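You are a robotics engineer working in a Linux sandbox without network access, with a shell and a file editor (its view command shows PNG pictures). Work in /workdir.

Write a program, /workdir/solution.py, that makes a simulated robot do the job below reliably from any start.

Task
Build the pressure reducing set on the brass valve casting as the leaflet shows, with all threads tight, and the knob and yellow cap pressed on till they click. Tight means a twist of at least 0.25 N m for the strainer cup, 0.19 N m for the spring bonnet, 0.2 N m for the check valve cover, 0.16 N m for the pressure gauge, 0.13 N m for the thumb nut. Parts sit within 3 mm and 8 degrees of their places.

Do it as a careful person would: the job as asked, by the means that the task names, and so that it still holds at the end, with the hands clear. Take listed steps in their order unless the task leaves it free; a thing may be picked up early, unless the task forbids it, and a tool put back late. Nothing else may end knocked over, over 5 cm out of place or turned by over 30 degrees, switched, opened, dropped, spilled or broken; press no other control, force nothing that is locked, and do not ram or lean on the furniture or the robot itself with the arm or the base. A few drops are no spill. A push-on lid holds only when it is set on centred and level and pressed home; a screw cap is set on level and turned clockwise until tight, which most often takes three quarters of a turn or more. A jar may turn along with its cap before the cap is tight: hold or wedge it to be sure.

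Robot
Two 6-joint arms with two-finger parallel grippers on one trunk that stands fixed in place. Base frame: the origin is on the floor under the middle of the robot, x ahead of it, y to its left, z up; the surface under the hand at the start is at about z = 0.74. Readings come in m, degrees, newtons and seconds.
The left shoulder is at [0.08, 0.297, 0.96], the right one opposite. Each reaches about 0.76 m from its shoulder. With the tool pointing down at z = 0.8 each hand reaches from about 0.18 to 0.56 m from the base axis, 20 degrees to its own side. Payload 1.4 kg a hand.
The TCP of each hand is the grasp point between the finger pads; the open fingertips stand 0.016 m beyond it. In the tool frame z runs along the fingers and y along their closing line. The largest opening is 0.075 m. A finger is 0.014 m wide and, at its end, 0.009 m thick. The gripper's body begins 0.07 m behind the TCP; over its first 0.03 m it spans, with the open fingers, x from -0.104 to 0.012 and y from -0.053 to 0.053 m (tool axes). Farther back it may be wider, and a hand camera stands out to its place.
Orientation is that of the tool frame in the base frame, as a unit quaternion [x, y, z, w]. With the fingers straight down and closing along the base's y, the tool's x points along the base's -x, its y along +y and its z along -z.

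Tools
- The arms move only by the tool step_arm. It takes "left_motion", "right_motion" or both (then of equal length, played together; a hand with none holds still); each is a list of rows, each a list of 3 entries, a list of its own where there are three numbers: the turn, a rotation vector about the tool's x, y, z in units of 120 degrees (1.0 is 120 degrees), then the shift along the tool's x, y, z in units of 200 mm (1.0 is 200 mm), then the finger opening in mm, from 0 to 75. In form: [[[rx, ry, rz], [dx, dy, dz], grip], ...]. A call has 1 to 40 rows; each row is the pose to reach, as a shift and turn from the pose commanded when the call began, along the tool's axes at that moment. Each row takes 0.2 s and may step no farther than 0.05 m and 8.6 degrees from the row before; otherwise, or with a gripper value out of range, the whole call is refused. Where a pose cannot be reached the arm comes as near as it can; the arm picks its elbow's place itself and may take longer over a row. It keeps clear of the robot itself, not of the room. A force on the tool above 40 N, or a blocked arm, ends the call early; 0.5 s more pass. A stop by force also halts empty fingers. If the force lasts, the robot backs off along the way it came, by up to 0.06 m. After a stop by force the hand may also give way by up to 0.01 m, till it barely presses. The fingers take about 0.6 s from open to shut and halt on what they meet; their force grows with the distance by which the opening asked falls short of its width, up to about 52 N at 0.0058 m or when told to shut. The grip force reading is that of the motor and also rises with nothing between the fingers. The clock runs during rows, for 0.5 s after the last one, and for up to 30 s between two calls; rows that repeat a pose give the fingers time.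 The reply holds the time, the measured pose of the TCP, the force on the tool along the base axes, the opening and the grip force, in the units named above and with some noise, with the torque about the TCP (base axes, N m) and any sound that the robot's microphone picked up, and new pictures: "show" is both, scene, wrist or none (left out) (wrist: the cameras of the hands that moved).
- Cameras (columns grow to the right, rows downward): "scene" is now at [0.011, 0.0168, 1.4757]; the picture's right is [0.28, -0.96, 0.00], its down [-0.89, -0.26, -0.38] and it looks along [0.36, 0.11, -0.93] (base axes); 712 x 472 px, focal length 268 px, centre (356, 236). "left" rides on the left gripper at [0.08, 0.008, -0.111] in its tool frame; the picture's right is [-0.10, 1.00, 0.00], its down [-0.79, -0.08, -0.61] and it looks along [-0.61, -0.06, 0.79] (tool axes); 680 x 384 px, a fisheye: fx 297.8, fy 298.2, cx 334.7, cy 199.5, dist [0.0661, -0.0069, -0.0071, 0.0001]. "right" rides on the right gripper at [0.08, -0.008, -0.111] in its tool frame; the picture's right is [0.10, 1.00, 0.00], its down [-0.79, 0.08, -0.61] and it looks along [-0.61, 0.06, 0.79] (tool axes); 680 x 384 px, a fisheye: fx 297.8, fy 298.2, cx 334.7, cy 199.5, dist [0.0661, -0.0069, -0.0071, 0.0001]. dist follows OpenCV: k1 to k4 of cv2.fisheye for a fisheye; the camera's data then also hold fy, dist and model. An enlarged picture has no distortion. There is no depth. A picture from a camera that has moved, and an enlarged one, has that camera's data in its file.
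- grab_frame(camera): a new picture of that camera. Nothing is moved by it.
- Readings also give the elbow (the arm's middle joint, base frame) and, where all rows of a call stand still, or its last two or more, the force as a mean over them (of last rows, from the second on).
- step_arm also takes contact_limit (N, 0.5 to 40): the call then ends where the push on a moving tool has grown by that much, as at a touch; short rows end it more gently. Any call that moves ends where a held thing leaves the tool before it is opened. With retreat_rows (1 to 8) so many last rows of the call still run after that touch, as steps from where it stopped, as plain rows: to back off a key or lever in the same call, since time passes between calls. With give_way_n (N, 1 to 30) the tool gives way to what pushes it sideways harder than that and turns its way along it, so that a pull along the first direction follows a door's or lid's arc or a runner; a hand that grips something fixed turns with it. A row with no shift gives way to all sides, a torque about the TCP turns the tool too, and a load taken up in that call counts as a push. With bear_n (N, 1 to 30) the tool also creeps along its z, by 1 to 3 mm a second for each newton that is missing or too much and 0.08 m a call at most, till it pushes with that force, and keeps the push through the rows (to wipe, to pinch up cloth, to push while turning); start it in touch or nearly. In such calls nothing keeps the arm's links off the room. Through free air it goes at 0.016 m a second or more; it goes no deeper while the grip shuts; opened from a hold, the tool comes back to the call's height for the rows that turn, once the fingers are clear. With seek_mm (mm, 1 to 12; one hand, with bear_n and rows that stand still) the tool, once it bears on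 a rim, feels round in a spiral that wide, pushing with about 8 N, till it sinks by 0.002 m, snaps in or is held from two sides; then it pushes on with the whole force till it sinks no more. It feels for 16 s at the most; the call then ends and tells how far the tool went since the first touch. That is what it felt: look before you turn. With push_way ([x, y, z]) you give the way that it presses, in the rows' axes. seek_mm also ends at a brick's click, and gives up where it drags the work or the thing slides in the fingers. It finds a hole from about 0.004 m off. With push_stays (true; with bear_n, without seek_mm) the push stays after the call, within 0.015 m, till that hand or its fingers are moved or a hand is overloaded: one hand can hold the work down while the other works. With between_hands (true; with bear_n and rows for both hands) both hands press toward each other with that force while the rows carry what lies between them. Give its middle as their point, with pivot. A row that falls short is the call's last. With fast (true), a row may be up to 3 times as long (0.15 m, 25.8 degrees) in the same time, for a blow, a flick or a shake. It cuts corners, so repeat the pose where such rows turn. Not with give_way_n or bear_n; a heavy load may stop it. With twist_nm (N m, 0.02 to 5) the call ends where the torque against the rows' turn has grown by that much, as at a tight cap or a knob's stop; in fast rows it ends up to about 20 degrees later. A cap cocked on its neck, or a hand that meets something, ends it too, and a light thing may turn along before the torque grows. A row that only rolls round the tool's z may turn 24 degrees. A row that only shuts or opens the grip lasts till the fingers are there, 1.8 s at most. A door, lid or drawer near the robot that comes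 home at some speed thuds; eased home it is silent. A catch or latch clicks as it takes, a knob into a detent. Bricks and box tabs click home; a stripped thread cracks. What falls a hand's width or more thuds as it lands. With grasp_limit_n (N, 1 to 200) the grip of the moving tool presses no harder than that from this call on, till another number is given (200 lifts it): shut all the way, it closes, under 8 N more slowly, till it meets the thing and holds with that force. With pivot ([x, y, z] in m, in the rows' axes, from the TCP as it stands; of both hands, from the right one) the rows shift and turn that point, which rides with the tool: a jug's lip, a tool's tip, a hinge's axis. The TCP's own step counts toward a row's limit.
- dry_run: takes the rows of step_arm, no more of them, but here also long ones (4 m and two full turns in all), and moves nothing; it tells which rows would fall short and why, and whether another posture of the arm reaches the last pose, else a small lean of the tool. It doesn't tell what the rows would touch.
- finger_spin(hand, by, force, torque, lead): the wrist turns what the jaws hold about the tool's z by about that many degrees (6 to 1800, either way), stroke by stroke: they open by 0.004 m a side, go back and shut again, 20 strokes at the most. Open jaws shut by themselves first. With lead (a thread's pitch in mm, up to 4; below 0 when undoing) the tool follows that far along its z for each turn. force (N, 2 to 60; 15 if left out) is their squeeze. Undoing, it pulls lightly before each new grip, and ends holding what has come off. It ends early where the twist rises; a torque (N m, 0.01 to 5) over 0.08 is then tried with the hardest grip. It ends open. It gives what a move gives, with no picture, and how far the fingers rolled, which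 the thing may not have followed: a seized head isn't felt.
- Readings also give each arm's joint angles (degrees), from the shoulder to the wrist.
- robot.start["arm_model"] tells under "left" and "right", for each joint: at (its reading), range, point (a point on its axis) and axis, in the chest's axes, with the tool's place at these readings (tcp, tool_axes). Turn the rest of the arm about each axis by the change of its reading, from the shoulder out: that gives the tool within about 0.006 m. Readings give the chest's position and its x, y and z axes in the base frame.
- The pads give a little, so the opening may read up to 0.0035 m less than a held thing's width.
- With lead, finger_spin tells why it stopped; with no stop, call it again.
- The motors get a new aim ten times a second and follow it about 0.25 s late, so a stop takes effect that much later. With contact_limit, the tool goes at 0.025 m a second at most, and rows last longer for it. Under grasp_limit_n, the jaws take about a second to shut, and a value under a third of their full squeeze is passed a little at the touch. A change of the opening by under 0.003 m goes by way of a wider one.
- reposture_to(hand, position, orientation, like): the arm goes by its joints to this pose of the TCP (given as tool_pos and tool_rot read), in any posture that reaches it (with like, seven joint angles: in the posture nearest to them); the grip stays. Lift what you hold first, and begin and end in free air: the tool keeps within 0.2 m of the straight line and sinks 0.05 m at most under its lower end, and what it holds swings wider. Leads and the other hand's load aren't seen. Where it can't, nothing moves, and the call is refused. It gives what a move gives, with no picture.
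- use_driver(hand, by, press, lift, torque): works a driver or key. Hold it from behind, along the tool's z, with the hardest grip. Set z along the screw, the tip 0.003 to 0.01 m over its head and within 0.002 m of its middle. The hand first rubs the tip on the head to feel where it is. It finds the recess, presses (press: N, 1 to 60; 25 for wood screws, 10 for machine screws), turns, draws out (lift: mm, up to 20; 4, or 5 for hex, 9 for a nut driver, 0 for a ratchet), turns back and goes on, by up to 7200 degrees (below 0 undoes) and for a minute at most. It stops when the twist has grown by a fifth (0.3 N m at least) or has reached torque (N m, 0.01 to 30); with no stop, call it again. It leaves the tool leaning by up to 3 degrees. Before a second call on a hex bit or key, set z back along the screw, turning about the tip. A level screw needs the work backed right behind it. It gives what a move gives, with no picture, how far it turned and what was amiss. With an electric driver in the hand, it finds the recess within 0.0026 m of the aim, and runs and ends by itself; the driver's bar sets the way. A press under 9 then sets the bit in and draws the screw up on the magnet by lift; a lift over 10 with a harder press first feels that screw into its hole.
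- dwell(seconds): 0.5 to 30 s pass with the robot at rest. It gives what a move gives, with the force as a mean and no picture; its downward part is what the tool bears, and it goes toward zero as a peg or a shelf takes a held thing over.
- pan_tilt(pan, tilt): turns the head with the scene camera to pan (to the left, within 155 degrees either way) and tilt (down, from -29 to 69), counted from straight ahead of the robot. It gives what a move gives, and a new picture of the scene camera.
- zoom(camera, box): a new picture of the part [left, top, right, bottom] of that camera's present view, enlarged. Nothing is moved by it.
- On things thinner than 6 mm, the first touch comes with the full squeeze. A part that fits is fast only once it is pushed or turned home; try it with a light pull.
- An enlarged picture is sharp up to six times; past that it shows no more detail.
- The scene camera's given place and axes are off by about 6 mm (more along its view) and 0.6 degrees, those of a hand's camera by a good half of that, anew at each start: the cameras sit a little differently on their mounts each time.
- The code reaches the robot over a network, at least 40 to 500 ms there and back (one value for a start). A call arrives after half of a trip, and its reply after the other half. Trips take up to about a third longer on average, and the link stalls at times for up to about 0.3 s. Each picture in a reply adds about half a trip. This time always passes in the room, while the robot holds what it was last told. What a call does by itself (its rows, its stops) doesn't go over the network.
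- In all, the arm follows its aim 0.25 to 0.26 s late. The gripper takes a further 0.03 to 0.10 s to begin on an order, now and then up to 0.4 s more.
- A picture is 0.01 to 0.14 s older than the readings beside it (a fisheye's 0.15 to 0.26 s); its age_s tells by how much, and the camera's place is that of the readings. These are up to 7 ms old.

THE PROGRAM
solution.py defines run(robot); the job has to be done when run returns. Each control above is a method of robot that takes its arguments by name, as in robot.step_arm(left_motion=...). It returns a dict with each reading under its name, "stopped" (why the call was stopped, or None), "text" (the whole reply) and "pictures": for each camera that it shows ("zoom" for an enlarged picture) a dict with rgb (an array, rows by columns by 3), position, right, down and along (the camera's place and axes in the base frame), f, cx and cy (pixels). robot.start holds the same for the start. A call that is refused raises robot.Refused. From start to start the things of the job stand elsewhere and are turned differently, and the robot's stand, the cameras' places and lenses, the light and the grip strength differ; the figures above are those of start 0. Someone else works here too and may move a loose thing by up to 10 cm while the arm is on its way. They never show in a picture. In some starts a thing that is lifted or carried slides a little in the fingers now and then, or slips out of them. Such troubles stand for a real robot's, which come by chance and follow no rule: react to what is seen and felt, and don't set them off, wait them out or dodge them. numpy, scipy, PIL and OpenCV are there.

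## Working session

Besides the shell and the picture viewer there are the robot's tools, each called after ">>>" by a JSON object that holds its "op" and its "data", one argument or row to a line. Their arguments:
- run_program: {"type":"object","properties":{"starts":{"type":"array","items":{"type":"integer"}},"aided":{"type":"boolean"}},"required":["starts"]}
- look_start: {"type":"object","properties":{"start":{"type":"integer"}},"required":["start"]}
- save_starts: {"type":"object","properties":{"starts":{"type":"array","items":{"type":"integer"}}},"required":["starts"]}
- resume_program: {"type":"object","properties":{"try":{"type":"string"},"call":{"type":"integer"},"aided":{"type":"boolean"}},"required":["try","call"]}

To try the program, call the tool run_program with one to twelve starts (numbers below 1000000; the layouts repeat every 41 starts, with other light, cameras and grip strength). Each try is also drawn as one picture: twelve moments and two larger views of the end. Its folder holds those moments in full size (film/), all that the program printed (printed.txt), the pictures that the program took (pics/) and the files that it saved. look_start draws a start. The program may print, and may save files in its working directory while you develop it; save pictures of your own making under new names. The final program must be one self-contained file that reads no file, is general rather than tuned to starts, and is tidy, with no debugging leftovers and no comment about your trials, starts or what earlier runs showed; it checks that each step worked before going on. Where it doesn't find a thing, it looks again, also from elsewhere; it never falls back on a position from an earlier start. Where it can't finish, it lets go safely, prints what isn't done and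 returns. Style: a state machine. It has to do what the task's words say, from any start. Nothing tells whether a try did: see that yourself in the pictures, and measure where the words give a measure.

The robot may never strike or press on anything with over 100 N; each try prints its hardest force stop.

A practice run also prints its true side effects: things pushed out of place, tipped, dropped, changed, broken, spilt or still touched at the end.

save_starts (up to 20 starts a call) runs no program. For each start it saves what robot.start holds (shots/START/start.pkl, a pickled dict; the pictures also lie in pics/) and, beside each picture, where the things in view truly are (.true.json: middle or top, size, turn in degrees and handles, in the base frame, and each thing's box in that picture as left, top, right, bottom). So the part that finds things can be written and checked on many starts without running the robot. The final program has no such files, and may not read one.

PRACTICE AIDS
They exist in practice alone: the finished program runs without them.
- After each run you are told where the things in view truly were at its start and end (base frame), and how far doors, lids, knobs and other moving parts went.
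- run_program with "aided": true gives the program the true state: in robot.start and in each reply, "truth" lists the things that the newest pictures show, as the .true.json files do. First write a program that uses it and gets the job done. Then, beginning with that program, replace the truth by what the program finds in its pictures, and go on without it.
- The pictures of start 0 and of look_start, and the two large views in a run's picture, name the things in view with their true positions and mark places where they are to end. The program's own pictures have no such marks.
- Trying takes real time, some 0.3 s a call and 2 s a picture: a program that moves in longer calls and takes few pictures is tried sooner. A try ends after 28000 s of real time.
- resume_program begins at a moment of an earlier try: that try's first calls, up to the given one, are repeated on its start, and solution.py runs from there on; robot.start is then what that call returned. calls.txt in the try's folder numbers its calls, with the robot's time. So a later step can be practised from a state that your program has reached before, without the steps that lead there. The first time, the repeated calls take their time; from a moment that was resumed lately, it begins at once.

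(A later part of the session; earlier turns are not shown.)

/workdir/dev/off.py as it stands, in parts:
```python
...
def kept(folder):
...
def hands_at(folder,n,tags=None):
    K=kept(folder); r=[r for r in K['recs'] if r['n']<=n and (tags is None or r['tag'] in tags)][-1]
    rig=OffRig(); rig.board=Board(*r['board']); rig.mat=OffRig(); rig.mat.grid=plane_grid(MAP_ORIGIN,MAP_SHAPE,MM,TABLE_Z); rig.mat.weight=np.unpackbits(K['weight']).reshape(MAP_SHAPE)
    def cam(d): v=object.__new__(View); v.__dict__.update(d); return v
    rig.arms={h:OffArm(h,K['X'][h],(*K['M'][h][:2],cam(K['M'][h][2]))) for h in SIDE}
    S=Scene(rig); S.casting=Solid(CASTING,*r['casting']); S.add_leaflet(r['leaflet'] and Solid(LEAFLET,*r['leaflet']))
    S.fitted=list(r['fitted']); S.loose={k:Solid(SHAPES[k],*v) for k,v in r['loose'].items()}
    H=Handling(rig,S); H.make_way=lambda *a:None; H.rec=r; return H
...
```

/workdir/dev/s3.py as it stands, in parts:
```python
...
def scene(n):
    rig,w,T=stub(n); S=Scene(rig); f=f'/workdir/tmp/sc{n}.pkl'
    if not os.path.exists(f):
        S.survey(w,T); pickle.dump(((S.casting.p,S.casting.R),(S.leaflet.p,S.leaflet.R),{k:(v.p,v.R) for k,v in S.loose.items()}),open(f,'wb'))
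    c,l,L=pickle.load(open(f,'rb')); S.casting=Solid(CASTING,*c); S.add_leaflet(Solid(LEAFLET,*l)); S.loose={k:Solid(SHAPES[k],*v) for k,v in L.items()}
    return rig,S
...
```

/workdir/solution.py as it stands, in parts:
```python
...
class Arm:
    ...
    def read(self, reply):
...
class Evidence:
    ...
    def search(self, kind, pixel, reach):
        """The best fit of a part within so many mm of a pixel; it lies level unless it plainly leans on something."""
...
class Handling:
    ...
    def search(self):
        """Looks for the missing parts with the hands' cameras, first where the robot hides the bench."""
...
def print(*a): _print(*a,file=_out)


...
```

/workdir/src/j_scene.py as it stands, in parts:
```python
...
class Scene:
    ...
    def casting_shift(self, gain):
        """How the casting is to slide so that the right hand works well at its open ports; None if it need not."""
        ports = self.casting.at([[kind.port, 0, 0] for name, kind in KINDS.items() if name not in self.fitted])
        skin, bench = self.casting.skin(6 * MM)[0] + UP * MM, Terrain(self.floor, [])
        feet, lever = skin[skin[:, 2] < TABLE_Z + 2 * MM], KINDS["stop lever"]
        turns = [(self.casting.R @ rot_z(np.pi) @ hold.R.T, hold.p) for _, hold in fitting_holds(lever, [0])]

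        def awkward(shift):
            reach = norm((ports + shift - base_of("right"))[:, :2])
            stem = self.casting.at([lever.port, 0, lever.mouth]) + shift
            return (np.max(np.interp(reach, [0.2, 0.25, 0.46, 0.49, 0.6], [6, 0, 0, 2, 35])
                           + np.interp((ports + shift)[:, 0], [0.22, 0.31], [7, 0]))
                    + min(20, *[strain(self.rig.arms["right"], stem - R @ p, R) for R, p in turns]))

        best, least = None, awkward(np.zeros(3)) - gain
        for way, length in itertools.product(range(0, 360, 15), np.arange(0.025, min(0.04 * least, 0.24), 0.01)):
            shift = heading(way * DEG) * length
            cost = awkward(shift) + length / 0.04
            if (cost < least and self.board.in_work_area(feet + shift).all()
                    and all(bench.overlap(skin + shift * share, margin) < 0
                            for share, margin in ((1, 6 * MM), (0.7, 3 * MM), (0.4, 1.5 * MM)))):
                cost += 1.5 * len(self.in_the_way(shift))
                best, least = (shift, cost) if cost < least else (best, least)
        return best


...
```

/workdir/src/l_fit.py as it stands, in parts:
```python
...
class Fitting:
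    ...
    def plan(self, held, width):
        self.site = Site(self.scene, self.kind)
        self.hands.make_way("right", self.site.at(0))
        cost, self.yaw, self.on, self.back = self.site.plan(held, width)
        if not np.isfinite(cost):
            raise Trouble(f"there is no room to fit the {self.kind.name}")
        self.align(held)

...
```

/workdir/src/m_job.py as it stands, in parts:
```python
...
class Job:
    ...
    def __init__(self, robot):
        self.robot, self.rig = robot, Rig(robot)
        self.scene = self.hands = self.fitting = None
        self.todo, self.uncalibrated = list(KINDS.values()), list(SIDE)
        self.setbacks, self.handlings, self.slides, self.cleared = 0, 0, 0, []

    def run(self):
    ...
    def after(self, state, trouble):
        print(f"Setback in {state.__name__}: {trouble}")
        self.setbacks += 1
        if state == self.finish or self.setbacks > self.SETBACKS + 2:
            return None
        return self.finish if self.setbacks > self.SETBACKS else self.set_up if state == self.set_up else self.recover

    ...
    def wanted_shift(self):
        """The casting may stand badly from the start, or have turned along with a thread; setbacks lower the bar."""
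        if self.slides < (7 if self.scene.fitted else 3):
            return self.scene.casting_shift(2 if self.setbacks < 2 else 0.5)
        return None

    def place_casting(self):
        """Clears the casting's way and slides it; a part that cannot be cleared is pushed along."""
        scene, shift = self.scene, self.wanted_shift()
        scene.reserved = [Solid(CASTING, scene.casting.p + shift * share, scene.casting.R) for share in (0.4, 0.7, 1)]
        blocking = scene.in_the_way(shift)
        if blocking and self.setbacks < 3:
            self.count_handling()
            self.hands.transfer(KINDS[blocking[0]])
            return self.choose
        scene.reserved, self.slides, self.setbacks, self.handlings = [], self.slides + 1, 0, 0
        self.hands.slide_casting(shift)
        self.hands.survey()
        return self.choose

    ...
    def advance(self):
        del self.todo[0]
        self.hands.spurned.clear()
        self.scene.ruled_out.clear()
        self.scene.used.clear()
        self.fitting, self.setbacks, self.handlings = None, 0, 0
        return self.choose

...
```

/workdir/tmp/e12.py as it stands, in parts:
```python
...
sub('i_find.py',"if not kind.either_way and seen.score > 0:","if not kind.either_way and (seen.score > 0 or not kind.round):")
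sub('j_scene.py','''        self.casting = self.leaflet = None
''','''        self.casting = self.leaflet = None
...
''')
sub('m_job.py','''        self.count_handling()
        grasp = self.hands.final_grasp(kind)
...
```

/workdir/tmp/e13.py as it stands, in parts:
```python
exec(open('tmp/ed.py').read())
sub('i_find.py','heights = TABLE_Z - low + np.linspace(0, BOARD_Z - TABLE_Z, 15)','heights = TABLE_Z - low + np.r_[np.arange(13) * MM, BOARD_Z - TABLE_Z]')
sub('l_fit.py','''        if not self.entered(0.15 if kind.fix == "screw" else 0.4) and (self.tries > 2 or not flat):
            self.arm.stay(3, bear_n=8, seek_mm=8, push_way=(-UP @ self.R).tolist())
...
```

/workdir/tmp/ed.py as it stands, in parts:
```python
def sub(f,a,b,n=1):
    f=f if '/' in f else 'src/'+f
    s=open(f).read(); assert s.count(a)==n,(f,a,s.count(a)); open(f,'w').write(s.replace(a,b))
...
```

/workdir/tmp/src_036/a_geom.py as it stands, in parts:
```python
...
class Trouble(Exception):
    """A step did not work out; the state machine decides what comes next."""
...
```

```bash
cd /workdir && for s in 66 206; do echo "--- $s"; grep -v "^    port\|^    held\|closed at\|^  look" runs/037_start$s/OUT.txt | cut -c1-420; done; echo; cat runs/037_start125/OUT.txt | cut -c1-200
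```

```text
--- 66
SURVEY t 18 missing [] casting [ 442.51 -144.62] 107 sh 0.54 tilted {} mem 300
== strainer cup t 84
  pick l strainer cup c 1.1 lean 0 at [0.55 0.2 ] w 39/37.5 ok True t 107
  put [ 0.29 -0.07  0.74] q 0
  pick r strainer cup c 0.9 lean 0 at [ 0.29 -0.07] w 39/37.7 ok True t 143
    yaw 15 span -120 120 d 411
    enter True L[-0.4  0.1 58. ] S[ 0.3  0.5 50. ]  start 50 n 110
SPIN 59.05806536907049
    fasten True 119 239 240 240 172 [ 9 12 13 6 9 9 8 10 8 16 10 14 19 26 19 26 24 28 32 34 34 39 38 37 42 44 43 42 46 61 ]True 1076 59 [ 0.8 11.6 45.4] F 1
!! check the casting is not where it was seen t 306 n 181 {'name': 'strainer cup', 'centre': [0.464, -0.188, 0.816], 'size': [0.043, 0.043, 0.061], 'yaw': 90.0, 'tilt': 0, 'foot_top_z': [0.786, 0.847]}
Setback in check: the casting is not where it was seen
SURVEY t 330 missing [] casting [ 496.46 -144.11] 49 sh 0.52 tilted {} mem 357
    yaw 20 span -125 115 d 415
    SEEN dz 0.7 tilt 0 sh 0.81 TRUE [-0.86 -0.64] dz 0 tilt 0  t 345 n 209
== test point cap t 345
  slid [-99.59 -57.5    0.  ] [-96.29 -54.36  -0.07]
SURVEY t 393 missing [] casting [ 402.06 -196.88] 48 sh 0.49 tilted {} mem 357
  pick r test point cap c 2.0 lean 0 at [0.3  0.17] w 16/14.7 ok True t 419
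    yaw 35 span -30 55 d 435
    enter True L[ 0.5  0.3 58.1] S[ 1.7  1.  54.1] E[-0.6 -0.1 45.3] start 47 n 290
    fasten True [-0.6 -0.1 45.3] F 1
    SEEN dz 2.6 tilt 1 sh 0.86 TRUE [ 0.12 -1.4 ] dz 0 tilt 0  t 461 n 300
The set is built.
END t 467 cpu 54
--- 206
SURVEY t 19 missing [] casting [ 462.95 -201.9 ] 86 sh 0.53 tilted {} mem 300
== strainer cup t 87
  pick l strainer cup c 1.4 lean 0 at [0.54 0.09] w 39/37.6 ok True t 107
  put [ 0.3  -0.04  0.74] q 0
  pick r strainer cup c 0.9 lean 0 at [ 0.3  -0.04] w 39/37.4 ok True t 143
    yaw 5 span -120 120 d 401
    enter True L[ 0.4 -0.3 58.2] S[ 0.4  0.8 49.8]  start 50 n 106
SPIN 97.78316531764392
    fasten True 120 239 239 240 170 [ 9 11 7 9 9 8 8 12 12 13 11 16 19 18 23 24 24 24 29 29 31 34 34 38 37 40 39 40 54 44 83 ]True 1076 98 [10.8  5.2 44.8] F 1
!! check the casting is not where it was seen t 313 n 177 {'name': 'strainer cup', 'centre': [0.472, -0.25, 0.816], 'size': [0.043, 0.043, 0.061], 'yaw': 93.0, 'tilt': 0, 'foot_top_z': [0.786, 0.847]}
Setback in check: the casting is not where it was seen
SURVEY t 337 missing [] casting [ 524.79 -266.72] -15 sh 0.47 tilted {'thumb nut': 90} mem 354
    yaw 5 span -120 120 d 412
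    SEEN dz 0.6 tilt 0 sh 0.80 TRUE [-1.69  1.21] dz 0 tilt 0  t 352 n 205
== test point cap t 352
!! place_casting no way was found to take the thumb nut as it lay t 385 n 225 {'name': 'test point cap', 'centre': [0.3, 0.236, 0.748], 'size': [0.016, 0.016, 0.017], 'yaw': 105.0, 'tilt': 0, 'foot_top_z': [0.74, 0.757]}
Setback in place_casting: no way was found to take the thumb nut as it lay
SURVEY t 408 missing [] casting [ 530.33 -251.59] -2 sh 0.47 tilted {} mem 354
  pick r thumb nut c 6.9 lean -36 at [ 0.64 -0.33] w 19/17.6 ok True t 429
  put [ 0.43 -0.04  0.74] q 0
  slid [-116.67 -116.67    0.  ] [-113.28 -115.89   -0.02]
SURVEY t 495 missing [] casting [ 418.9  -365.47] -1 sh 0.47 tilted {} mem 354
  pick l test point cap c 1.6 lean 0 at [0.3  0.23] w 16/14.8 ok True t 516
  put [0.28 0.07 0.74] q 0
  pick r test point cap c 1.0 lean 0 at [0.28 0.07] w 16/14.6 ok True t 548
    yaw -10 span -35 50 d 452
    enter True L[ 0.5 -0.3 59. ] S[ 0.1  0.1 45.9]  start 47 n 369
    fasten True [ 0.6 -0.2 41.5] F 12
    SEEN dz 2.4 tilt 1 sh 0.84 TRUE [0.01 0.54] dz 0 tilt 0  t 588 n 381
The set is built.
END t 594 cpu 74

SURVEY t 15 missing [] casting [ 346.91 -319.99] -90 sh 0.52 tilted {} mem 300
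== spring plate t 78
  look r spring plate mat 0 c0.00 s0.00 s0.00 s0.06 [] moved None tilt None 0 n 61
  look r spring plate mat 0 c0.78 s1.06 [0.7, 0.65] moved [-3.21  4.64  0.05] tilt 0 0 n 69
    closed at [0.6  0.16 0.34]
  pick r spring plate c 4.5 lean 0 at [0.2  0.18] w 12/10.0 ok True t 107
PICKED FOR FIT
  put [ 0.45 -0.37  0.74] q 0
Not done: spring plate
END t 129 cpu 28
```

```bash
cd /workdir && grep -n "class Trouble" -A3 src/*.py && python3 - <<'E'
exec(open('tmp/ed.py').read())
import re
s=open('src/a_geom.py').read()
m=re.search(r'class Trouble\(Exception\):\n.*?\n\n\n',s,re.S)
s=s[:m.end()]+'class Cramped(Trouble):\n    """The hand cannot work at a port as the casting stands."""\n\n\n'+s[m.end():]
open('src/a_geom.py','w').write(s)
sub('l_fit.py','raise Trouble(f"there is no room to fit','raise Cramped(f"there is no room to fit')
sub('m_job.py','''        self.setbacks, self.handlings, self.slides, self.cleared = 0, 0, 0, []
''','''        self.setbacks, self.handlings, self.slides, self.cleared, self.cramped = 0, 0, 0, [], False
''')
sub('m_job.py','''        self.setbacks += 1
''','''        self.setbacks += 1
        self.cramped |= isinstance(trouble, Cramped)
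''')
sub('m_job.py','''or have turned along with a thread; setbacks lower the bar."""''','''or have turned along with a thread since."""''')
sub('m_job.py','casting_shift(2 if self.setbacks < 2 else 0.5)','casting_shift(-1 if self.cramped else 2)')
sub('m_job.py','''        scene.reserved, self.slides, self.setbacks, self.handlings = [], self.slides + 1, 0, 0
''','''        scene.reserved, self.slides, self.setbacks, self.handlings, self.cramped = [], self.slides + 1, 0, 0, False
''')
sub('m_job.py','self.fitting, self.setbacks, self.handlings = None, 0, 0','self.fitting, self.setbacks, self.handlings, self.cramped = None, 0, 0, False')
sub('j_scene.py','''        """How the casting is to slide so that the right hand works well at its open ports; None if it need not."""
''','''        """The slide of the casting that best eases the work at its open ports, by this gain at least; else None."""
''')
E
python3 build.py && python3 dev/lint.py solution.py && diff tmp/solution_036.py solution.py; head -40 solution.py; for s in 64 65 67 68 69 111 96; do echo "$s: $(cat runs/036_start$s/printed.txt | tr '\n' '|' | cut -c1-500)"; done
cat > tmp/t2.py <<'E'
exec(open('/workdir/dev/off.py').read())
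import time
for f in sorted(os.listdir('/workdir/keep'))[::2]:
    f=f[:-4]; K=kept(f); ns=[r['n'] for r in K['recs'] if r['tag']=='check']
    out=[]
    for n in ns[2::3]:
        H=hands_at(f,n); S=H.scene
        if len(S.fitted)<17:
            t=time.time(); sh=S.casting_shift(2); out.append('-' if sh is None else f'{len(S.fitted)}:{sh[:2]*1000}')
    print(f,*out,flush=True)
E
timeout 200 python3 tmp/t2.py 2>&1 | tail -20
```

```text
src/a_geom.py:19:class Trouble(Exception):
src/a_geom.py-20-    """A step did not work out; the state machine decides what comes next."""
src/a_geom.py-21-
src/a_geom.py-22-
undefined set()
unused [] []
unread attrs set()
long []
22a23,26
> class Cramped(Trouble):
>     """The hand cannot work at a port as the casting stands."""
> 
> 
1091c1095
< BOSSES = {"reducer": 48, "strainer": 44, "check": 33}
---
> BOSSES = {"reducer": 48, "strainer": 44, "check": 33, "gauge": 21}
1438c1442
<     return terrain.overlap(sight, 6 * MM) > 0
---
>     return (terrain.overlap(sight, 6 * MM) > 0) | (BODY.distance(sight).min(-1) < 16 * MM)
2192,2194c2196,2198
<     def casting_shift(self):
<         """How the casting is to slide so that the right hand works well at all its ports; None if it need not."""
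<         ports = self.casting.at(np.outer(list(PORTS.values()), [MM, 0, 0]))
---
>     def casting_shift(self, gain):
>         """The slide of the casting that best eases the work at its open ports, by this gain at least; else None."""
>         ports = self.casting.at([[kind.port, 0, 0] for name, kind in KINDS.items() if name not in self.fitted])
2206,2207c2210,2211
<         best, least = None, awkward(np.zeros(3)) - 2
<         for way, length in itertools.product(range(0, 360, 15), np.arange(0.025, 0.24, 0.01)):
---
>         best, least = None, awkward(np.zeros(3)) - gain
>         for way, length in itertools.product(range(0, 360, 15), np.arange(0.025, min(0.04 * least, 0.24), 0.01)):
2438a2443
>             self.spurned += [stance] if stance else []
2635c2640
<         """Takes the bare casting by one of its bosses and slides it over the mat."""
---
>         """Takes the casting by one of its bosses, rather a bare one, and slides it over the mat."""
2646a2652
>             costs += 10 * any(KINDS[part].port == PORTS[name] * MM for part in scene.fitted)
2697c2703
<         self.screwed, self.tries, self.retakes = 0.0, 0, 0
---
>         self.screwed, self.tries, self.retakes, self.slips = 0.0, 0, 0, 0
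2704c2710
<             raise Trouble(f"there is no room to fit the {self.kind.name}")
---
>             raise Cramped(f"there is no room to fit the {self.kind.name}")
2916a2923
>             self.slips += 1
2918c2925
<         return twist > torque + (0.22 if effort < 25 else 0.12)
---
>         return twist > torque + (0.22 if effort < 25 and self.slips < 3 else 0.12)
2966c2973
<         self.setbacks, self.handlings, self.slides, self.cleared = 0, 0, 0, []
---
>         self.setbacks, self.handlings, self.slides, self.cleared, self.cramped = 0, 0, 0, [], False
2979a2987
>         self.cramped |= isinstance(trouble, Cramped)
2998,2999d3005
<         if not self.scene.fitted and self.slides < 3 and self.scene.casting_shift() is not None:
<             return self.place_casting
3001a3008,3009
>         if self.wanted_shift() is not None:
>             return self.place_casting
3005a3014,3019
>     def wanted_shift(self):
>         """The casting may stand badly from the start, or have turned along with a thread since."""
>         if self.slides < (7 if self.scene.fitted else 3):
>             return self.scene.casting_shift(-1 if self.cramped else 2)
>         return None
> 
3008c3022
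<         scene, shift = self.scene, self.scene.casting_shift()
---
>         scene, shift = self.scene, self.wanted_shift()
3015c3029
<         scene.reserved, self.slides, self.setbacks, self.handlings = [], self.slides + 1, 0, 0
---
>         scene.reserved, self.slides, self.setbacks, self.handlings, self.cramped = [], self.slides + 1, 0, 0, False
3088c3102
<         self.fitting, self.setbacks, self.handlings = None, 0, 0
---
>         self.fitting, self.setbacks, self.handlings, self.cramped = None, 0, 0, False
"""Builds the pressure reducing set on the brass valve casting."""
import heapq
import itertools
import re
from functools import cached_property, lru_cache, partial

import cv2
import numpy as np

cv2.setNumThreads(1)

MM = 0.001
DEG = np.pi / 180
AHEAD, UP = np.eye(3)[::2]
TABLE_Z = 0.74
DOWN = np.diag([-1.0, 1.0, -1.0])


class Trouble(Exception):
    """A step did not work out; the state machine decides what comes next."""


class Cramped(Trouble):
    """The hand cannot work at a port as the casting stands."""


# ---------------------------------------------------------------- geometry

def norm(v):
    return np.sqrt(np.sum(np.square(v), axis=-1))


def unit(v):
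    v = np.asarray(v, float)
    return v / (norm(v)[..., None] + 1e-12)


def cross(a, b):
    a, b = np.asarray(a), np.asarray(b)
    return np.stack([a[..., 1] * b[..., 2] - a[..., 2] * b[..., 1],
64: The set is built.|
65: Setback in fetch: the left arm cannot reach there|The set is built.|
67: The set is built.|
68: Setback in fetch: the left arm fell short|The set is built.|
69: Setback in fetch: the coil spring is not where it was seen|Setback in find: the coil spring was not found|Setback in fetch: the pressure gauge slipped out of the fingers|The set is built.|
111: The set is built.|
96: Setback in check: the casting is not where it was seen|Setback in fit: the thumb nut slipped out of the fingers|The set is built.|
027_start11 - - - - -
027_start13 - - - - -
027_start2 - - - - -
027_start4 - - - - - -
027_start6 - - - - - -
027_start8 - - - - -
031_start17 - - - - -
031_start20 - - - - -
031_start24 - - - - -
031_start26 - - - - -
031_start28 - - - - -
031_start3 - - - - -
032_start35 - - - - -
033_start58 - - - - -
```

```bash
cd /workdir && grep -l "CRASH" runs/03[2-7]*/OUT.txt; grep -h "^!!" runs/03[2-5]*/OUT.txt | sed 's/ t [0-9].*//' | sed -E 's/(cup seal|strainer mesh|strainer cup|reducer cartridge|diaphragm|slip ring|coil spring|spring plate|spring bonnet|setting knob|fibre washer|check valve cover|check valve|test point cap|pressure gauge|stop lever|thumb nut)/X/' | cut -c1-90 | sort | uniq -c | sort -rn | head -24; cp solution.py tmp/solution_038.py; rm -rf tmp/src_038; cp -r src tmp/src_038; grep -n "open(\|pickle\|import os\|truth" solution.py; python3 -c "import ast;ast.parse(open('solution.py').read());print('ok')"; df -h /workdir | tail -1; free -m | head -2
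```

```text
     32 !! place_casting no way was found to take the X as it lay
     11 !! fetch the fingers did not get down to the X
     10 !! fit the X slipped out of the fingers
      7 !! fetch the X was handled often, to no avail
      7 !! fetch the X is not where it was seen
      4 !! check the X is not seen to be in its place
      3 !! the X is not where it was seen
      3 !! revisit the fingers did not close on the X as they should
      3 !! check the casting is not where it was seen
      2 !! fit there is no room to fit the X
      2 !! fetch no way was found to take the X as it lay
      1 !! revisit the X slipped out of the fingers
      1 !! fit the X did not go in
      1 !! fetch the left arm cannot reach there
      1 !! fetch the fingers did not close on the X as they should
      1 !! fetch the X slipped out of the fingers
ok
/dev/vda        252G   13G   69G  16% /
               total        used        free      shared  buff/cache   available
Mem:            3987         417        3470          13         379        3569
```

>>> {"op": "run_program", "data": {
  "starts": [72,73,74,75,76,77,78,79,80,81]
}}

```text
start 72: the program ran to its end; ended at 2950 s after 1931 calls; force stops 0; side effects: none; picture: runs/038_start72/film.png
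truly, at the start (base frame, m): valve casting middle [0.394, -0.182, 0.773], turned 82.0 degrees; strainer mesh middle [0.452, 0.37, 0.794], turned -90.0 degrees; cup seal middle [0.314, 0.37, 0.766], turned -90.0 degrees; reducer cartridge middle [0.184, 0.291, 0.757], turned 91.0 degrees; diaphragm middle [0.314, 0.3, 0.771], turned -90.0 degrees; slip ring middle [0.54, 0.305, 0.745], turned 44.0 degrees; coil spring middle [0.191, -0.003, 0.76], turned -25.0 degrees; spring plate middle [0.28, 0.049, 0.754], turned -14.0 degrees; check valve middle [0.409, 0.45, 0.758], turned -176.0 degrees; fibre washer middle [0.314, 0.16, 0.766], turned -90.0 degrees; stop lever middle [0.25, 0.274, 0.766], turned -90.0 degrees; strainer cup middle [0.296, 0.467, 0.771], turned 91.0 degrees; spring bonnet middle [0.452, 0.23, 0.791], turned -90.0 degrees; setting knob middle [0.534, 0.417, 0.749], turned -161.0 degrees; check valve cover middle [0.39, 0.364, 0.767], turned -180.0 degrees; test point cap middle [0.174, 0.05, 0.748], turned 58.0 degrees
truly, at the end (base frame, m): valve casting middle [0.395, -0.18, 0.773], turned 81.0 degrees; strainer mesh middle [0.386, -0.238, 0.807], turned 150.0 degrees; cup seal middle [0.385, -0.238, 0.784], turned -106.0 degrees; stop lever middle [0.372, -0.317, 0.794], turned 78.0 degrees; strainer cup middle [0.386, -0.238, 0.816], turned -11.0 degrees; spring bonnet middle [0.395, -0.179, 0.83], turned -153.0 degrees; setting knob middle [0.395, -0.179, 0.864], turned 15.0 degrees; check valve cover middle [0.403, -0.126, 0.806], turned 180.0 degrees; test point cap middle [0.408, -0.094, 0.793], turned 103.0 degrees; pressure gauge middle [0.413, -0.06, 0.8], turned 44.0 degrees; thumb nut middle [0.377, -0.294, 0.803], turned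 6.0 degrees; reducer kit board middle [0.352, 0.23, 0.754], turned -90.0 degrees; clip pack middle [0.312, 0.59, 0.749], turned -86.0 degrees; olive pack middle [0.422, 0.59, 0.749], turned -86.0 degrees; brown site box right inner wall middle [0.304, 0.699, 0.741], turned to 0.0 degrees (shut 90.0, open 0.0); brown site box right wall top middle [0.304, 0.728, 0.741], turned to 0.0 degrees (shut 90.0, open 0.0)
truly, parts that move: brown site box right front ear turns from 90 (shut) to 0 (open) degrees: -0 at the start, -0 to -0 on the way, -0 at the end; brown site box right inner wall turns from 90 (shut) to 0 (open) degrees: 0 at the start, 0 to 0 on the way, 0 at the end; brown site box right wall top turns from 90 (shut) to 0 (open) degrees: 0 at the start, 0 to 0 on the way, 0 at the end; brown site box right outer wall turns from 90 (shut) to 0 (open) degrees: 0 at the start, 0 to 0 on the way, 0 at the end; brown site box front wall turns from 90 (shut) to 0 (open) degrees: 0 at the start, 0 to 0 on the way, 0 at the end
Setback in fetch: no way was found to take the test point cap as it lay
Setback in fetch: the thumb nut slipped out of the fingers
Setback in fetch: the thumb nut is not where it was seen
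The set is built.

start 73: the program ran to its end; ended at 2262 s after 1655 calls; force stops 0; side effects: none; picture: runs/038_start73/film.png
truly, at the start (base frame, m): valve casting middle [0.45, -0.241, 0.773], turned -79.0 degrees; strainer mesh middle [0.552, 0.32, 0.794], turned -90.0 degrees; cup seal middle [0.414, 0.32, 0.766], turned -90.0 degrees; reducer cartridge middle [0.609, 0.218, 0.757], turned 127.0 degrees; diaphragm middle [0.414, 0.25, 0.771], turned -90.0 degrees; slip ring middle [0.454, 0.053, 0.759], turned 75.0 degrees; coil spring middle [0.645, 0.34, 0.76], turned -99.0 degrees; spring plate middle [0.466, 0.3, 0.763], turned 83.0 degrees; check valve middle [0.288, 0.072, 0.75], turned -91.0 degrees; fibre washer middle [0.414, 0.11, 0.766], turned -90.0 degrees; stop lever middle [0.35, 0.224, 0.766], turned -90.0 degrees; strainer cup middle [0.424, 0.42, 0.771], turned 20.0 degrees; spring bonnet middle [0.438, -0.029, 0.777], turned -2.0 degrees; setting knob middle [0.552, -0.05, 0.749], turned -89.0 degrees; check valve cover middle [0.571, -0.13, 0.753], turned 79.0 degrees; test point cap middle [0.391, -0.016, 0.748], turned -87.0 degrees
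truly, at the end (base frame, m): valve casting middle [0.45, -0.241, 0.773], turned -80.0 degrees; strainer mesh middle [0.439, -0.184, 0.807], turned -3.0 degrees; cup seal middle [0.44, -0.183, 0.784], turned -3.0 degrees; stop lever middle [0.428, -0.105, 0.794], turned -82.0 degrees; strainer cup middle [0.44, -0.184, 0.816], turned 7.0 degrees; spring bonnet middle [0.45, -0.243, 0.83], turned -16.0 degrees; setting knob middle [0.45, -0.243, 0.864], turned 54.0 degrees; check valve cover middle [0.459, -0.296, 0.806], turned -12.0 degrees; test point cap middle [0.464, -0.328, 0.793], turned 142.0 degrees; pressure gauge middle [0.47, -0.361, 0.8], turned 50.0 degrees; thumb nut middle [0.431, -0.128, 0.803], turned -23.0 degrees; clip pack middle [0.412, 0.54, 0.749], turned -86.0 degrees; reducer kit board middle [0.452, 0.18, 0.754], turned -90.0 degrees; olive pack middle [0.522, 0.54, 0.749], turned -86.0 degrees; brown site box right inner wall middle [0.404, 0.649, 0.741], turned to 0.0 degrees (shut 90.0, open 0.0); brown site box right wall top middle [0.404, 0.678, 0.741], turned to 0.0 degrees (shut 90.0, open 0.0)
truly, parts that move: brown site box right front ear turns from 90 (shut) to 0 (open) degrees: -0 at the start, -0 to -0 on the way, -0 at the end; brown site box right inner wall turns from 90 (shut) to 0 (open) degrees: 0 at the start, 0 to 0 on the way, 0 at the end; brown site box right wall top turns from 90 (shut) to 0 (open) degrees: 0 at the start, 0 to 0 on the way, 0 at the end
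Setback in fetch: the setting knob slipped out of the fingers
The set is built.

start 74: the program ran to its end; ended at 2041 s after 1670 calls; force stops 0; side effects: none; picture: runs/038_start74/film.png
truly, at the start (base frame, m): valve casting middle [0.309, -0.296, 0.773], turned -93.0 degrees; strainer mesh middle [0.452, 0.27, 0.794], turned -90.0 degrees; cup seal middle [0.314, 0.27, 0.766], turned -90.0 degrees; reducer cartridge middle [0.296, 0.155, 0.771], turned -66.0 degrees; diaphragm middle [0.314, 0.2, 0.771], turned -90.0 degrees; slip ring middle [0.197, 0.004, 0.745], turned 114.0 degrees; coil spring middle [0.254, -0.095, 0.76], turned -113.0 degrees; spring plate middle [0.209, 0.1, 0.754], turned 70.0 degrees; check valve middle [0.473, -0.031, 0.772], turned 78.0 degrees; fibre washer middle [0.314, 0.06, 0.766], turned -90.0 degrees; stop lever middle [0.25, 0.174, 0.766], turned -90.0 degrees; strainer cup middle [0.452, 0.325, 0.771], turned 109.0 degrees; spring bonnet middle [0.395, 0.116, 0.791], turned -94.0 degrees; setting knob middle [0.214, 0.301, 0.757], turned -147.0 degrees; check valve cover middle [0.435, -0.248, 0.753], turned -66.0 degrees; test point cap middle [0.375, -0.055, 0.748], turned -22.0 degrees
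truly, at the end (base frame, m): valve casting middle [0.306, -0.293, 0.773], turned -98.0 degrees; strainer mesh middle [0.313, -0.235, 0.807], turned -133.0 degrees; cup seal middle [0.313, -0.235, 0.784], turned -71.0 degrees; stop lever middle [0.325, -0.156, 0.794], turned -100.0 degrees; strainer cup middle [0.314, -0.235, 0.816], turned -3.0 degrees; spring bonnet middle [0.305, -0.294, 0.83], turned 139.0 degrees; setting knob middle [0.305, -0.294, 0.864], turned 66.0 degrees; check valve cover middle [0.298, -0.348, 0.806], turned 170.0 degrees; test point cap middle [0.294, -0.379, 0.793], turned 175.0 degrees; pressure gauge middle [0.289, -0.413, 0.8], turned 161.0 degrees; thumb nut middle [0.321, -0.179, 0.803], turned -62.0 degrees; clip pack middle [0.312, 0.49, 0.749], turned -86.0 degrees; olive pack middle [0.422, 0.49, 0.749], turned -86.0 degrees; reducer kit board middle [0.352, 0.13, 0.754], turned -90.0 degrees; brown site box right inner wall middle [0.304, 0.599, 0.741], turned to 0.0 degrees (shut 90.0, open 0.0); brown site box right wall top middle [0.304, 0.628, 0.741], turned to 0.0 degrees (shut 90.0, open 0.0)
truly, parts that move: brown site box right front ear turns from 90 (shut) to 0 (open) degrees: -0 at the start, -0 to -0 on the way, -0 at the end; brown site box right inner wall turns from 90 (shut) to 0 (open) degrees: 0 at the start, 0 to 0 on the way, 0 at the end; brown site box right wall top turns from 90 (shut) to 0 (open) degrees: 0 at the start, 0 to 0 on the way, 0 at the end
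Setback in fetch: the fingers did not get down to the diaphragm
Setback in fetch: the fingers did not close on the spring plate as they should
Setback in fit: the fibre washer slipped out of the fingers
The set is built.

start 75: the program ran to its end; ended at 2625 s after 1972 calls; force stops 0; side effects: none; picture: runs/038_start75/film.png
truly, at the start (base frame, m): valve casting middle [0.434, -0.3, 0.773], turned 100.0 degrees; strainer mesh middle [0.602, 0.27, 0.794], turned -90.0 degrees; cup seal middle [0.464, 0.27, 0.766], turned -90.0 degrees; reducer cartridge middle [0.423, 0.322, 0.757], turned 102.0 degrees; diaphragm middle [0.464, 0.2, 0.771], turned -90.0 degrees; slip ring middle [0.48, -0.072, 0.745], turned 153.0 degrees; coil spring middle [0.644, 0.343, 0.754], turned -14.0 degrees; spring plate middle [0.337, 0.062, 0.749], turned -93.0 degrees; check valve middle [0.35, 0.251, 0.758], turned 142.0 degrees; fibre washer middle [0.464, 0.06, 0.766], turned -90.0 degrees; stop lever middle [0.4, 0.174, 0.766], turned -90.0 degrees; strainer cup middle [0.501, 0.357, 0.771], turned -56.0 degrees; spring bonnet middle [0.549, 0.071, 0.791], turned 55.0 degrees; setting knob middle [0.38, -0.05, 0.757], turned 24.0 degrees; check valve cover middle [0.613, -0.121, 0.753], turned 114.0 degrees; test point cap middle [0.354, 0.101, 0.748], turned -42.0 degrees
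truly, at the end (base frame, m): valve casting middle [0.476, -0.334, 0.773], turned 76.0 degrees; strainer mesh middle [0.462, -0.391, 0.807], turned 46.0 degrees; fibre washer middle [0.49, -0.281, 0.791], turned -155.0 degrees; stop lever middle [0.441, -0.468, 0.794], turned 74.0 degrees; strainer cup middle [0.462, -0.391, 0.816], turned 111.0 degrees; spring bonnet middle [0.476, -0.333, 0.83], turned -93.0 degrees; setting knob middle [0.476, -0.333, 0.864], turned -44.0 degrees; check valve cover middle [0.49, -0.281, 0.806], turned 160.0 degrees; test point cap middle [0.497, -0.25, 0.793], turned -132.0 degrees; pressure gauge middle [0.506, -0.217, 0.8], turned 38.0 degrees; thumb nut middle [0.448, -0.446, 0.803], turned -144.0 degrees; clip pack middle [0.462, 0.49, 0.749], turned -86.0 degrees; brown site box right inner wall middle [0.454, 0.599, 0.741], turned to 0.0 degrees (shut 90.0, open 0.0); olive pack middle [0.572, 0.49, 0.749], turned -86.0 degrees; reducer kit board middle [0.502, 0.13, 0.754], turned -90.0 degrees; brown site box right wall top middle [0.454, 0.628, 0.741], turned to 0.0 degrees (shut 90.0, open 0.0)
truly, parts that move: brown site box right front ear turns from 90 (shut) to 0 (open) degrees: -0 at the start, -0 to -0 on the way, -0 at the end; brown site box front wall turns from 90 (shut) to 0 (open) degrees: 0 at the start, 0 to 0 on the way, 0 at the end; brown site box right inner wall turns from 90 (shut) to 0 (open) degrees: 0 at the start, 0 to 0 on the way, 0 at the end; brown site box right wall top turns from 90 (shut) to 0 (open) degrees: 0 at the start, 0 to 0 on the way, 0 at the end
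Setback in check: the casting is not where it was seen
Setback in fit: there is no room to fit the stop lever
Setback in fetch: the stop lever slipped out of the fingers
The set is built.

start 76: the program ran to its end; ended at 2172 s after 1747 calls; force stops 0; side effects: none; picture: runs/038_start76/film.png
truly, at the start (base frame, m): valve casting middle [0.411, -0.338, 0.773], turned 110.0 degrees; strainer mesh middle [0.552, 0.22, 0.794], turned -90.0 degrees; cup seal middle [0.414, 0.22, 0.766], turned -90.0 degrees; reducer cartridge middle [0.286, -0.016, 0.751], turned 87.0 degrees; diaphragm middle [0.414, 0.15, 0.771], turned -90.0 degrees; slip ring middle [0.581, 0.31, 0.745], turned 103.0 degrees; coil spring middle [0.58, -0.133, 0.753], turned 106.0 degrees; spring plate middle [0.565, 0.082, 0.763], turned -71.0 degrees; check valve middle [0.541, -0.238, 0.758], turned 55.0 degrees; fibre washer middle [0.414, 0.01, 0.766], turned -90.0 degrees; stop lever middle [0.35, 0.124, 0.766], turned -90.0 degrees; strainer cup middle [0.352, 0.297, 0.771], turned 0.0 degrees; spring bonnet middle [0.486, 0.307, 0.777], turned 82.0 degrees; setting knob middle [0.279, -0.133, 0.749], turned 2.0 degrees; check valve cover middle [0.56, -0.19, 0.753], turned -69.0 degrees; test point cap middle [0.634, 0.203, 0.748], turned 129.0 degrees
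truly, at the end (base frame, m): valve casting middle [0.426, -0.339, 0.773], turned 108.0 degrees; strainer mesh middle [0.444, -0.395, 0.807], turned -81.0 degrees; cup seal middle [0.445, -0.394, 0.784], turned 119.0 degrees; fibre washer middle [0.409, -0.287, 0.791], turned -80.0 degrees; stop lever middle [0.469, -0.47, 0.794], turned 106.0 degrees; strainer cup middle [0.445, -0.395, 0.816], turned -109.0 degrees; spring bonnet middle [0.426, -0.338, 0.83], turned 34.0 degrees; setting knob middle [0.426, -0.338, 0.864], turned -34.0 degrees; check valve cover middle [0.409, -0.287, 0.806], turned 100.0 degrees; test point cap middle [0.399, -0.256, 0.793], turned 162.0 degrees; pressure gauge middle [0.388, -0.224, 0.8], turned -152.0 degrees; thumb nut middle [0.462, -0.448, 0.803], turned -58.0 degrees; clip pack middle [0.412, 0.44, 0.749], turned -86.0 degrees; brown site box right inner wall middle [0.404, 0.549, 0.741], turned to 0.0 degrees (shut 90.0, open 0.0); olive pack middle [0.522, 0.44, 0.749], turned -86.0 degrees; brown site box right wall top middle [0.404, 0.578, 0.741], turned to 0.0 degrees (shut 90.0, open 0.0)
truly, parts that move: brown site box right inner wall turns from 90 (shut) to 0 (open) degrees: 0 at the start, 0 to 0 on the way, 0 at the end; brown site box right wall top turns from 90 (shut) to 0 (open) degrees: 0 at the start, 0 to 0 on the way, 0 at the end
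The set is built.

start 77: the program ran to its end; ended at 2593 s after 1638 calls; force stops 0; side effects: none; picture: runs/038_start77/film.png
truly, at the start (base frame, m): valve casting middle [0.395, -0.139, 0.773], turned -91.0 degrees; strainer mesh middle [0.502, 0.42, 0.794], turned -90.0 degrees; cup seal middle [0.364, 0.42, 0.766], turned -90.0 degrees; reducer cartridge middle [0.27, 0.443, 0.77], turned 6.0 degrees; diaphragm middle [0.364, 0.35, 0.771], turned -90.0 degrees; slip ring middle [0.243, 0.365, 0.745], turned 90.0 degrees; coil spring middle [0.439, 0.501, 0.76], turned -170.0 degrees; spring plate middle [0.257, 0.151, 0.752], turned -6.0 degrees; check valve middle [0.293, 0.237, 0.772], turned -21.0 degrees; fibre washer middle [0.364, 0.21, 0.766], turned -90.0 degrees; stop lever middle [0.3, 0.324, 0.766], turned -90.0 degrees; strainer cup middle [0.423, 0.221, 0.785], turned 5.0 degrees; spring bonnet middle [0.523, 0.49, 0.777], turned 83.0 degrees; setting knob middle [0.312, 0.07, 0.749], turned -163.0 degrees; check valve cover middle [0.551, 0.351, 0.76], turned 100.0 degrees; test point cap middle [0.241, 0.257, 0.748], turned -39.0 degrees
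truly, at the end (base frame, m): valve casting middle [0.38, -0.137, 0.773], turned -88.0 degrees; strainer mesh middle [0.378, -0.079, 0.807], turned -176.0 degrees; cup seal middle [0.378, -0.079, 0.784], turned -176.0 degrees; fibre washer middle [0.382, -0.193, 0.791], turned 79.0 degrees; stop lever middle [0.376, 0.001, 0.794], turned -91.0 degrees; strainer cup middle [0.378, -0.078, 0.816], turned -83.0 degrees; spring bonnet middle [0.38, -0.138, 0.83], turned 80.0 degrees; setting knob middle [0.38, -0.138, 0.864], turned 155.0 degrees; check valve cover middle [0.382, -0.192, 0.806], turned -69.0 degrees; test point cap middle [0.384, -0.224, 0.793], turned 138.0 degrees; pressure gauge middle [0.385, -0.258, 0.8], turned -113.0 degrees; thumb nut middle [0.376, -0.023, 0.803], turned 101.0 degrees; reducer kit board middle [0.402, 0.28, 0.754], turned -90.0 degrees; clip pack middle [0.362, 0.64, 0.749], turned -86.0 degrees; olive pack middle [0.472, 0.64, 0.749], turned -86.0 degrees
The set is built.

start 78: the program ran to its end; ended at 1847 s after 1487 calls; force stops 0; side effects: none; picture: runs/038_start78/film.png
truly, at the start (base frame, m): valve casting middle [0.372, -0.32, 0.773], turned 71.0 degrees; strainer mesh middle [0.502, 0.27, 0.794], turned -90.0 degrees; cup seal middle [0.364, 0.27, 0.766], turned -90.0 degrees; reducer cartridge middle [0.52, -0.079, 0.751], turned -1.0 degrees; diaphragm middle [0.364, 0.2, 0.771], turned -90.0 degrees; slip ring middle [0.443, 0.116, 0.759], turned -43.0 degrees; coil spring middle [0.428, 0.272, 0.774], turned -130.0 degrees; spring plate middle [0.345, -0.088, 0.749], turned -78.0 degrees; check valve middle [0.483, 0.369, 0.758], turned 176.0 degrees; fibre washer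 middle [0.364, 0.06, 0.766], turned -90.0 degrees; stop lever middle [0.3, 0.174, 0.766], turned -90.0 degrees; strainer cup middle [0.284, -0.027, 0.785], turned 41.0 degrees; spring bonnet middle [0.301, 0.28, 0.791], turned -79.0 degrees; setting knob middle [0.363, 0.354, 0.749], turned -110.0 degrees; check valve cover middle [0.497, -0.188, 0.753], turned 136.0 degrees; test point cap middle [0.241, 0.179, 0.748], turned -13.0 degrees
truly, at the end (base frame, m): valve casting middle [0.373, -0.318, 0.773], turned 72.0 degrees; strainer mesh middle [0.354, -0.374, 0.807], turned 165.0 degrees; cup seal middle [0.354, -0.374, 0.784], turned 60.0 degrees; fibre washer middle [0.39, -0.266, 0.791], turned -122.0 degrees; stop lever middle [0.328, -0.449, 0.794], turned 69.0 degrees; strainer cup middle [0.354, -0.374, 0.816], turned -27.0 degrees; spring bonnet middle [0.373, -0.317, 0.83], turned -172.0 degrees; setting knob middle [0.373, -0.317, 0.864], turned 133.0 degrees; check valve cover middle [0.39, -0.266, 0.806], turned 160.0 degrees; test point cap middle [0.401, -0.235, 0.793], turned 75.0 degrees; pressure gauge middle [0.411, -0.203, 0.8], turned 94.0 degrees; thumb nut middle [0.337, -0.427, 0.803], turned 168.0 degrees; clip pack middle [0.362, 0.49, 0.749], turned -86.0 degrees; olive pack middle [0.472, 0.49, 0.749], turned -86.0 degrees; reducer kit board middle [0.402, 0.13, 0.754], turned -90.0 degrees; brown site box right inner wall middle [0.354, 0.599, 0.741], turned to 0.0 degrees (shut 90.0, open 0.0)
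truly, parts that move: brown site box right front ear turns from 90 (shut) to 0 (open) degrees: -0 at the start, -0 to -0 on the way, -0 at the end; brown site box front wall turns from 90 (shut) to 0 (open) degrees: 0 at the start, 0 to 0 on the way, 0 at the end; brown site box right inner wall turns from 90 (shut) to 0 (open) degrees: 0 at the start, 0 to 0 on the way, 0 at the end
Setback in check: the fibre washer is not seen to be in its place
The set is built.

start 79: the program ran to its end; ended at 1998 s after 1490 calls; force stops 0; side effects: none; picture: runs/038_start79/film.png
truly, at the start (base frame, m): valve casting middle [0.463, -0.301, 0.773], turned -102.0 degrees; strainer mesh middle [0.552, 0.27, 0.794], turned -90.0 degrees; cup seal middle [0.414, 0.27, 0.766], turned -90.0 degrees; reducer cartridge middle [0.392, 0.113, 0.771], turned -109.0 degrees; diaphragm middle [0.414, 0.2, 0.771], turned -90.0 degrees; slip ring middle [0.334, -0.095, 0.745], turned 77.0 degrees; coil spring middle [0.469, 0.129, 0.774], turned -176.0 degrees; spring plate middle [0.449, 0.332, 0.749], turned 99.0 degrees; check valve middle [0.328, -0.216, 0.758], turned -44.0 degrees; fibre washer middle [0.414, 0.06, 0.766], turned -90.0 degrees; stop lever middle [0.35, 0.174, 0.766], turned -90.0 degrees; strainer cup middle [0.352, 0.034, 0.785], turned -152.0 degrees; spring bonnet middle [0.648, 0.253, 0.777], turned 25.0 degrees; setting knob middle [0.473, -0.068, 0.749], turned -129.0 degrees; check valve cover middle [0.546, -0.091, 0.753], turned -132.0 degrees; test point cap middle [0.28, 0.233, 0.748], turned -51.0 degrees
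truly, at the end (base frame, m): valve casting middle [0.462, -0.304, 0.773], turned -99.0 degrees; strainer mesh middle [0.47, -0.246, 0.807], turned -73.0 degrees; cup seal middle [0.47, -0.246, 0.784], turned 38.0 degrees; fibre washer middle [0.453, -0.359, 0.791], turned 47.0 degrees; stop lever middle [0.483, -0.168, 0.794], turned -101.0 degrees; strainer cup middle [0.47, -0.246, 0.816], turned 163.0 degrees; spring bonnet middle [0.461, -0.305, 0.83], turned -14.0 degrees; setting knob middle [0.461, -0.305, 0.864], turned -55.0 degrees; check valve cover middle [0.453, -0.359, 0.806], turned 18.0 degrees; test point cap middle [0.449, -0.39, 0.793], turned 157.0 degrees; pressure gauge middle [0.444, -0.424, 0.8], turned 21.0 degrees; thumb nut middle [0.479, -0.191, 0.803], turned 152.0 degrees; clip pack middle [0.412, 0.49, 0.749], turned -86.0 degrees; olive pack middle [0.522, 0.49, 0.749], turned -86.0 degrees; brown site box right inner wall middle [0.404, 0.599, 0.741], turned to 0.0 degrees (shut 90.0, open 0.0); reducer kit board middle [0.452, 0.13, 0.754], turned -90.0 degrees
truly, parts that move: brown site box right inner wall turns from 90 (shut) to 0 (open) degrees: 0 at the start, 0 to 0 on the way, 0 at the end
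The set is built.

start 80: the program ran to its end; ended at 2493 s after 2177 calls; force stops 0; side effects: none; picture: runs/038_start80/film.png
truly, at the start (base frame, m): valve casting middle [0.515, -0.269, 0.773], turned 91.0 degrees; strainer mesh middle [0.552, 0.32, 0.794], turned -90.0 degrees; cup seal middle [0.414, 0.32, 0.766], turned -90.0 degrees; reducer cartridge middle [0.382, -0.03, 0.751], turned -88.0 degrees; diaphragm middle [0.414, 0.25, 0.771], turned -90.0 degrees; slip ring middle [0.355, -0.141, 0.745], turned 127.0 degrees; coil spring middle [0.34, 0.047, 0.774], turned -39.0 degrees; spring plate middle [0.627, 0.239, 0.749], turned 141.0 degrees; check valve middle [0.341, 0.286, 0.772], turned -13.0 degrees; fibre washer middle [0.414, 0.11, 0.766], turned -90.0 degrees; stop lever middle [0.35, 0.224, 0.766], turned -90.0 degrees; strainer cup middle [0.461, 0.044, 0.785], turned -27.0 degrees; spring bonnet middle [0.505, 0.411, 0.777], turned -36.0 degrees; setting knob middle [0.514, -0.025, 0.749], turned -95.0 degrees; check valve cover middle [0.282, -0.046, 0.753], turned -9.0 degrees; test point cap middle [0.479, -0.073, 0.748], turned 63.0 degrees
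truly, at the end (base frame, m): valve casting middle [0.505, -0.266, 0.773], turned 105.0 degrees; strainer mesh middle [0.52, -0.322, 0.807], turned 149.0 degrees; cup seal middle [0.52, -0.322, 0.784], turned -68.0 degrees; fibre washer middle [0.49, -0.213, 0.791], turned 38.0 degrees; stop lever middle [0.541, -0.4, 0.794], turned 104.0 degrees; strainer cup middle [0.52, -0.323, 0.816], turned 141.0 degrees; spring bonnet middle [0.504, -0.265, 0.83], turned 51.0 degrees; setting knob middle [0.504, -0.265, 0.864], turned -79.0 degrees; check valve cover middle [0.49, -0.213, 0.806], turned 62.0 degrees; test point cap middle [0.482, -0.182, 0.793], turned 68.0 degrees; pressure gauge middle [0.473, -0.149, 0.8], turned 136.0 degrees; thumb nut middle [0.535, -0.377, 0.803], turned 144.0 degrees; clip pack middle [0.412, 0.54, 0.749], turned -86.0 degrees; reducer kit board middle [0.452, 0.18, 0.754], turned -90.0 degrees; olive pack middle [0.522, 0.54, 0.749], turned -86.0 degrees; brown site box right inner wall middle [0.404, 0.649, 0.741], turned to 0.0 degrees (shut 90.0, open 0.0)
truly, parts that move: brown site box right front ear turns from 90 (shut) to 0 (open) degrees: -0 at the start, -0 to -0 on the way, -0 at the end; brown site box right inner wall turns from 90 (shut) to 0 (open) degrees: 0 at the start, 0 to 0 on the way, 0 at the end; brown site box right wall top turns from 90 (shut) to 0 (open) degrees: 0 at the start, 0 to 0 on the way, 0 at the end; brown site box front wall turns from 90 (shut) to 0 (open) degrees: 0 at the start, 0 to 0 on the way, 0 at the end
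Setback in fetch: the left arm cannot reach there
Setback in fetch: the left arm cannot reach there
Setback in fit: the spring plate slipped out of the fingers
Setback in fetch: the fingers did not close on the fibre washer as they should
Setback in fetch: no way was found to take the fibre washer as it lay
Setback in fetch: no way was found to take the fibre washer as it lay
Setback in fetch: no way was found to take the fibre washer as it lay
Setback in fetch: no way was found to take the fibre washer as it lay
Setback in fetch: no way was found to take the fibre washer as it lay
Setback in fetch: no way was found to take the fibre washer as it lay
Setback in fit: the thumb nut slipped out of the fingers
The set is built.

start 81: the program ran to its end; ended at 2634 s after 1537 calls; force stops 0; side effects: none; picture: runs/038_start81/film.png
truly, at the start (base frame, m): valve casting middle [0.347, -0.341, 0.773], turned -90.0 degrees; strainer mesh middle [0.452, 0.22, 0.794], turned -90.0 degrees; cup seal middle [0.314, 0.22, 0.766], turned -90.0 degrees; reducer cartridge middle [0.337, 0.313, 0.757], turned -78.0 degrees; diaphragm middle [0.314, 0.15, 0.771], turned -90.0 degrees; slip ring middle [0.302, -0.114, 0.745], turned -31.0 degrees; coil spring middle [0.273, 0.304, 0.76], turned -78.0 degrees; spring plate middle [0.44, 0.002, 0.763], turned 89.0 degrees; check valve middle [0.26, 0.053, 0.772], turned 0.0 degrees; fibre washer middle [0.314, 0.01, 0.766], turned -90.0 degrees; stop lever middle [0.25, 0.124, 0.766], turned -90.0 degrees; strainer cup middle [0.517, 0.148, 0.76], turned -178.0 degrees; spring bonnet middle [0.506, 0.289, 0.777], turned 77.0 degrees; setting knob middle [0.443, -0.169, 0.749], turned 16.0 degrees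; check valve cover middle [0.185, 0.089, 0.753], turned -117.0 degrees; test point cap middle [0.459, -0.287, 0.748], turned -43.0 degrees
truly, at the end (base frame, m): valve casting middle [0.34, -0.331, 0.773], turned -104.0 degrees; strainer mesh middle [0.354, -0.274, 0.807], turned -171.0 degrees; cup seal middle [0.353, -0.274, 0.784], turned -91.0 degrees; slip ring middle [0.339, -0.332, 0.803], turned -172.0 degrees; coil spring middle [0.339, -0.332, 0.817], turned -172.0 degrees; spring plate middle [0.339, -0.332, 0.841], turned 142.0 degrees; check valve middle [0.326, -0.384, 0.795], turned -124.0 degrees; fibre washer middle [0.326, -0.385, 0.791], turned 125.0 degrees; stop lever middle [0.375, -0.197, 0.794], turned -107.0 degrees; strainer cup middle [0.354, -0.274, 0.816], turned -96.0 degrees; spring bonnet middle [0.339, -0.332, 0.83], turned 127.0 degrees; setting knob middle [0.339, -0.332, 0.864], turned -10.0 degrees; check valve cover middle [0.326, -0.385, 0.806], turned 155.0 degrees; test point cap middle [0.318, -0.416, 0.793], turned 166.0 degrees; pressure gauge middle [0.31, -0.449, 0.8], turned 82.0 degrees; thumb nut middle [0.367, -0.22, 0.803], turned -115.0 degrees
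Setback in fit: the pressure gauge slipped out of the fingers
The set is built.
```

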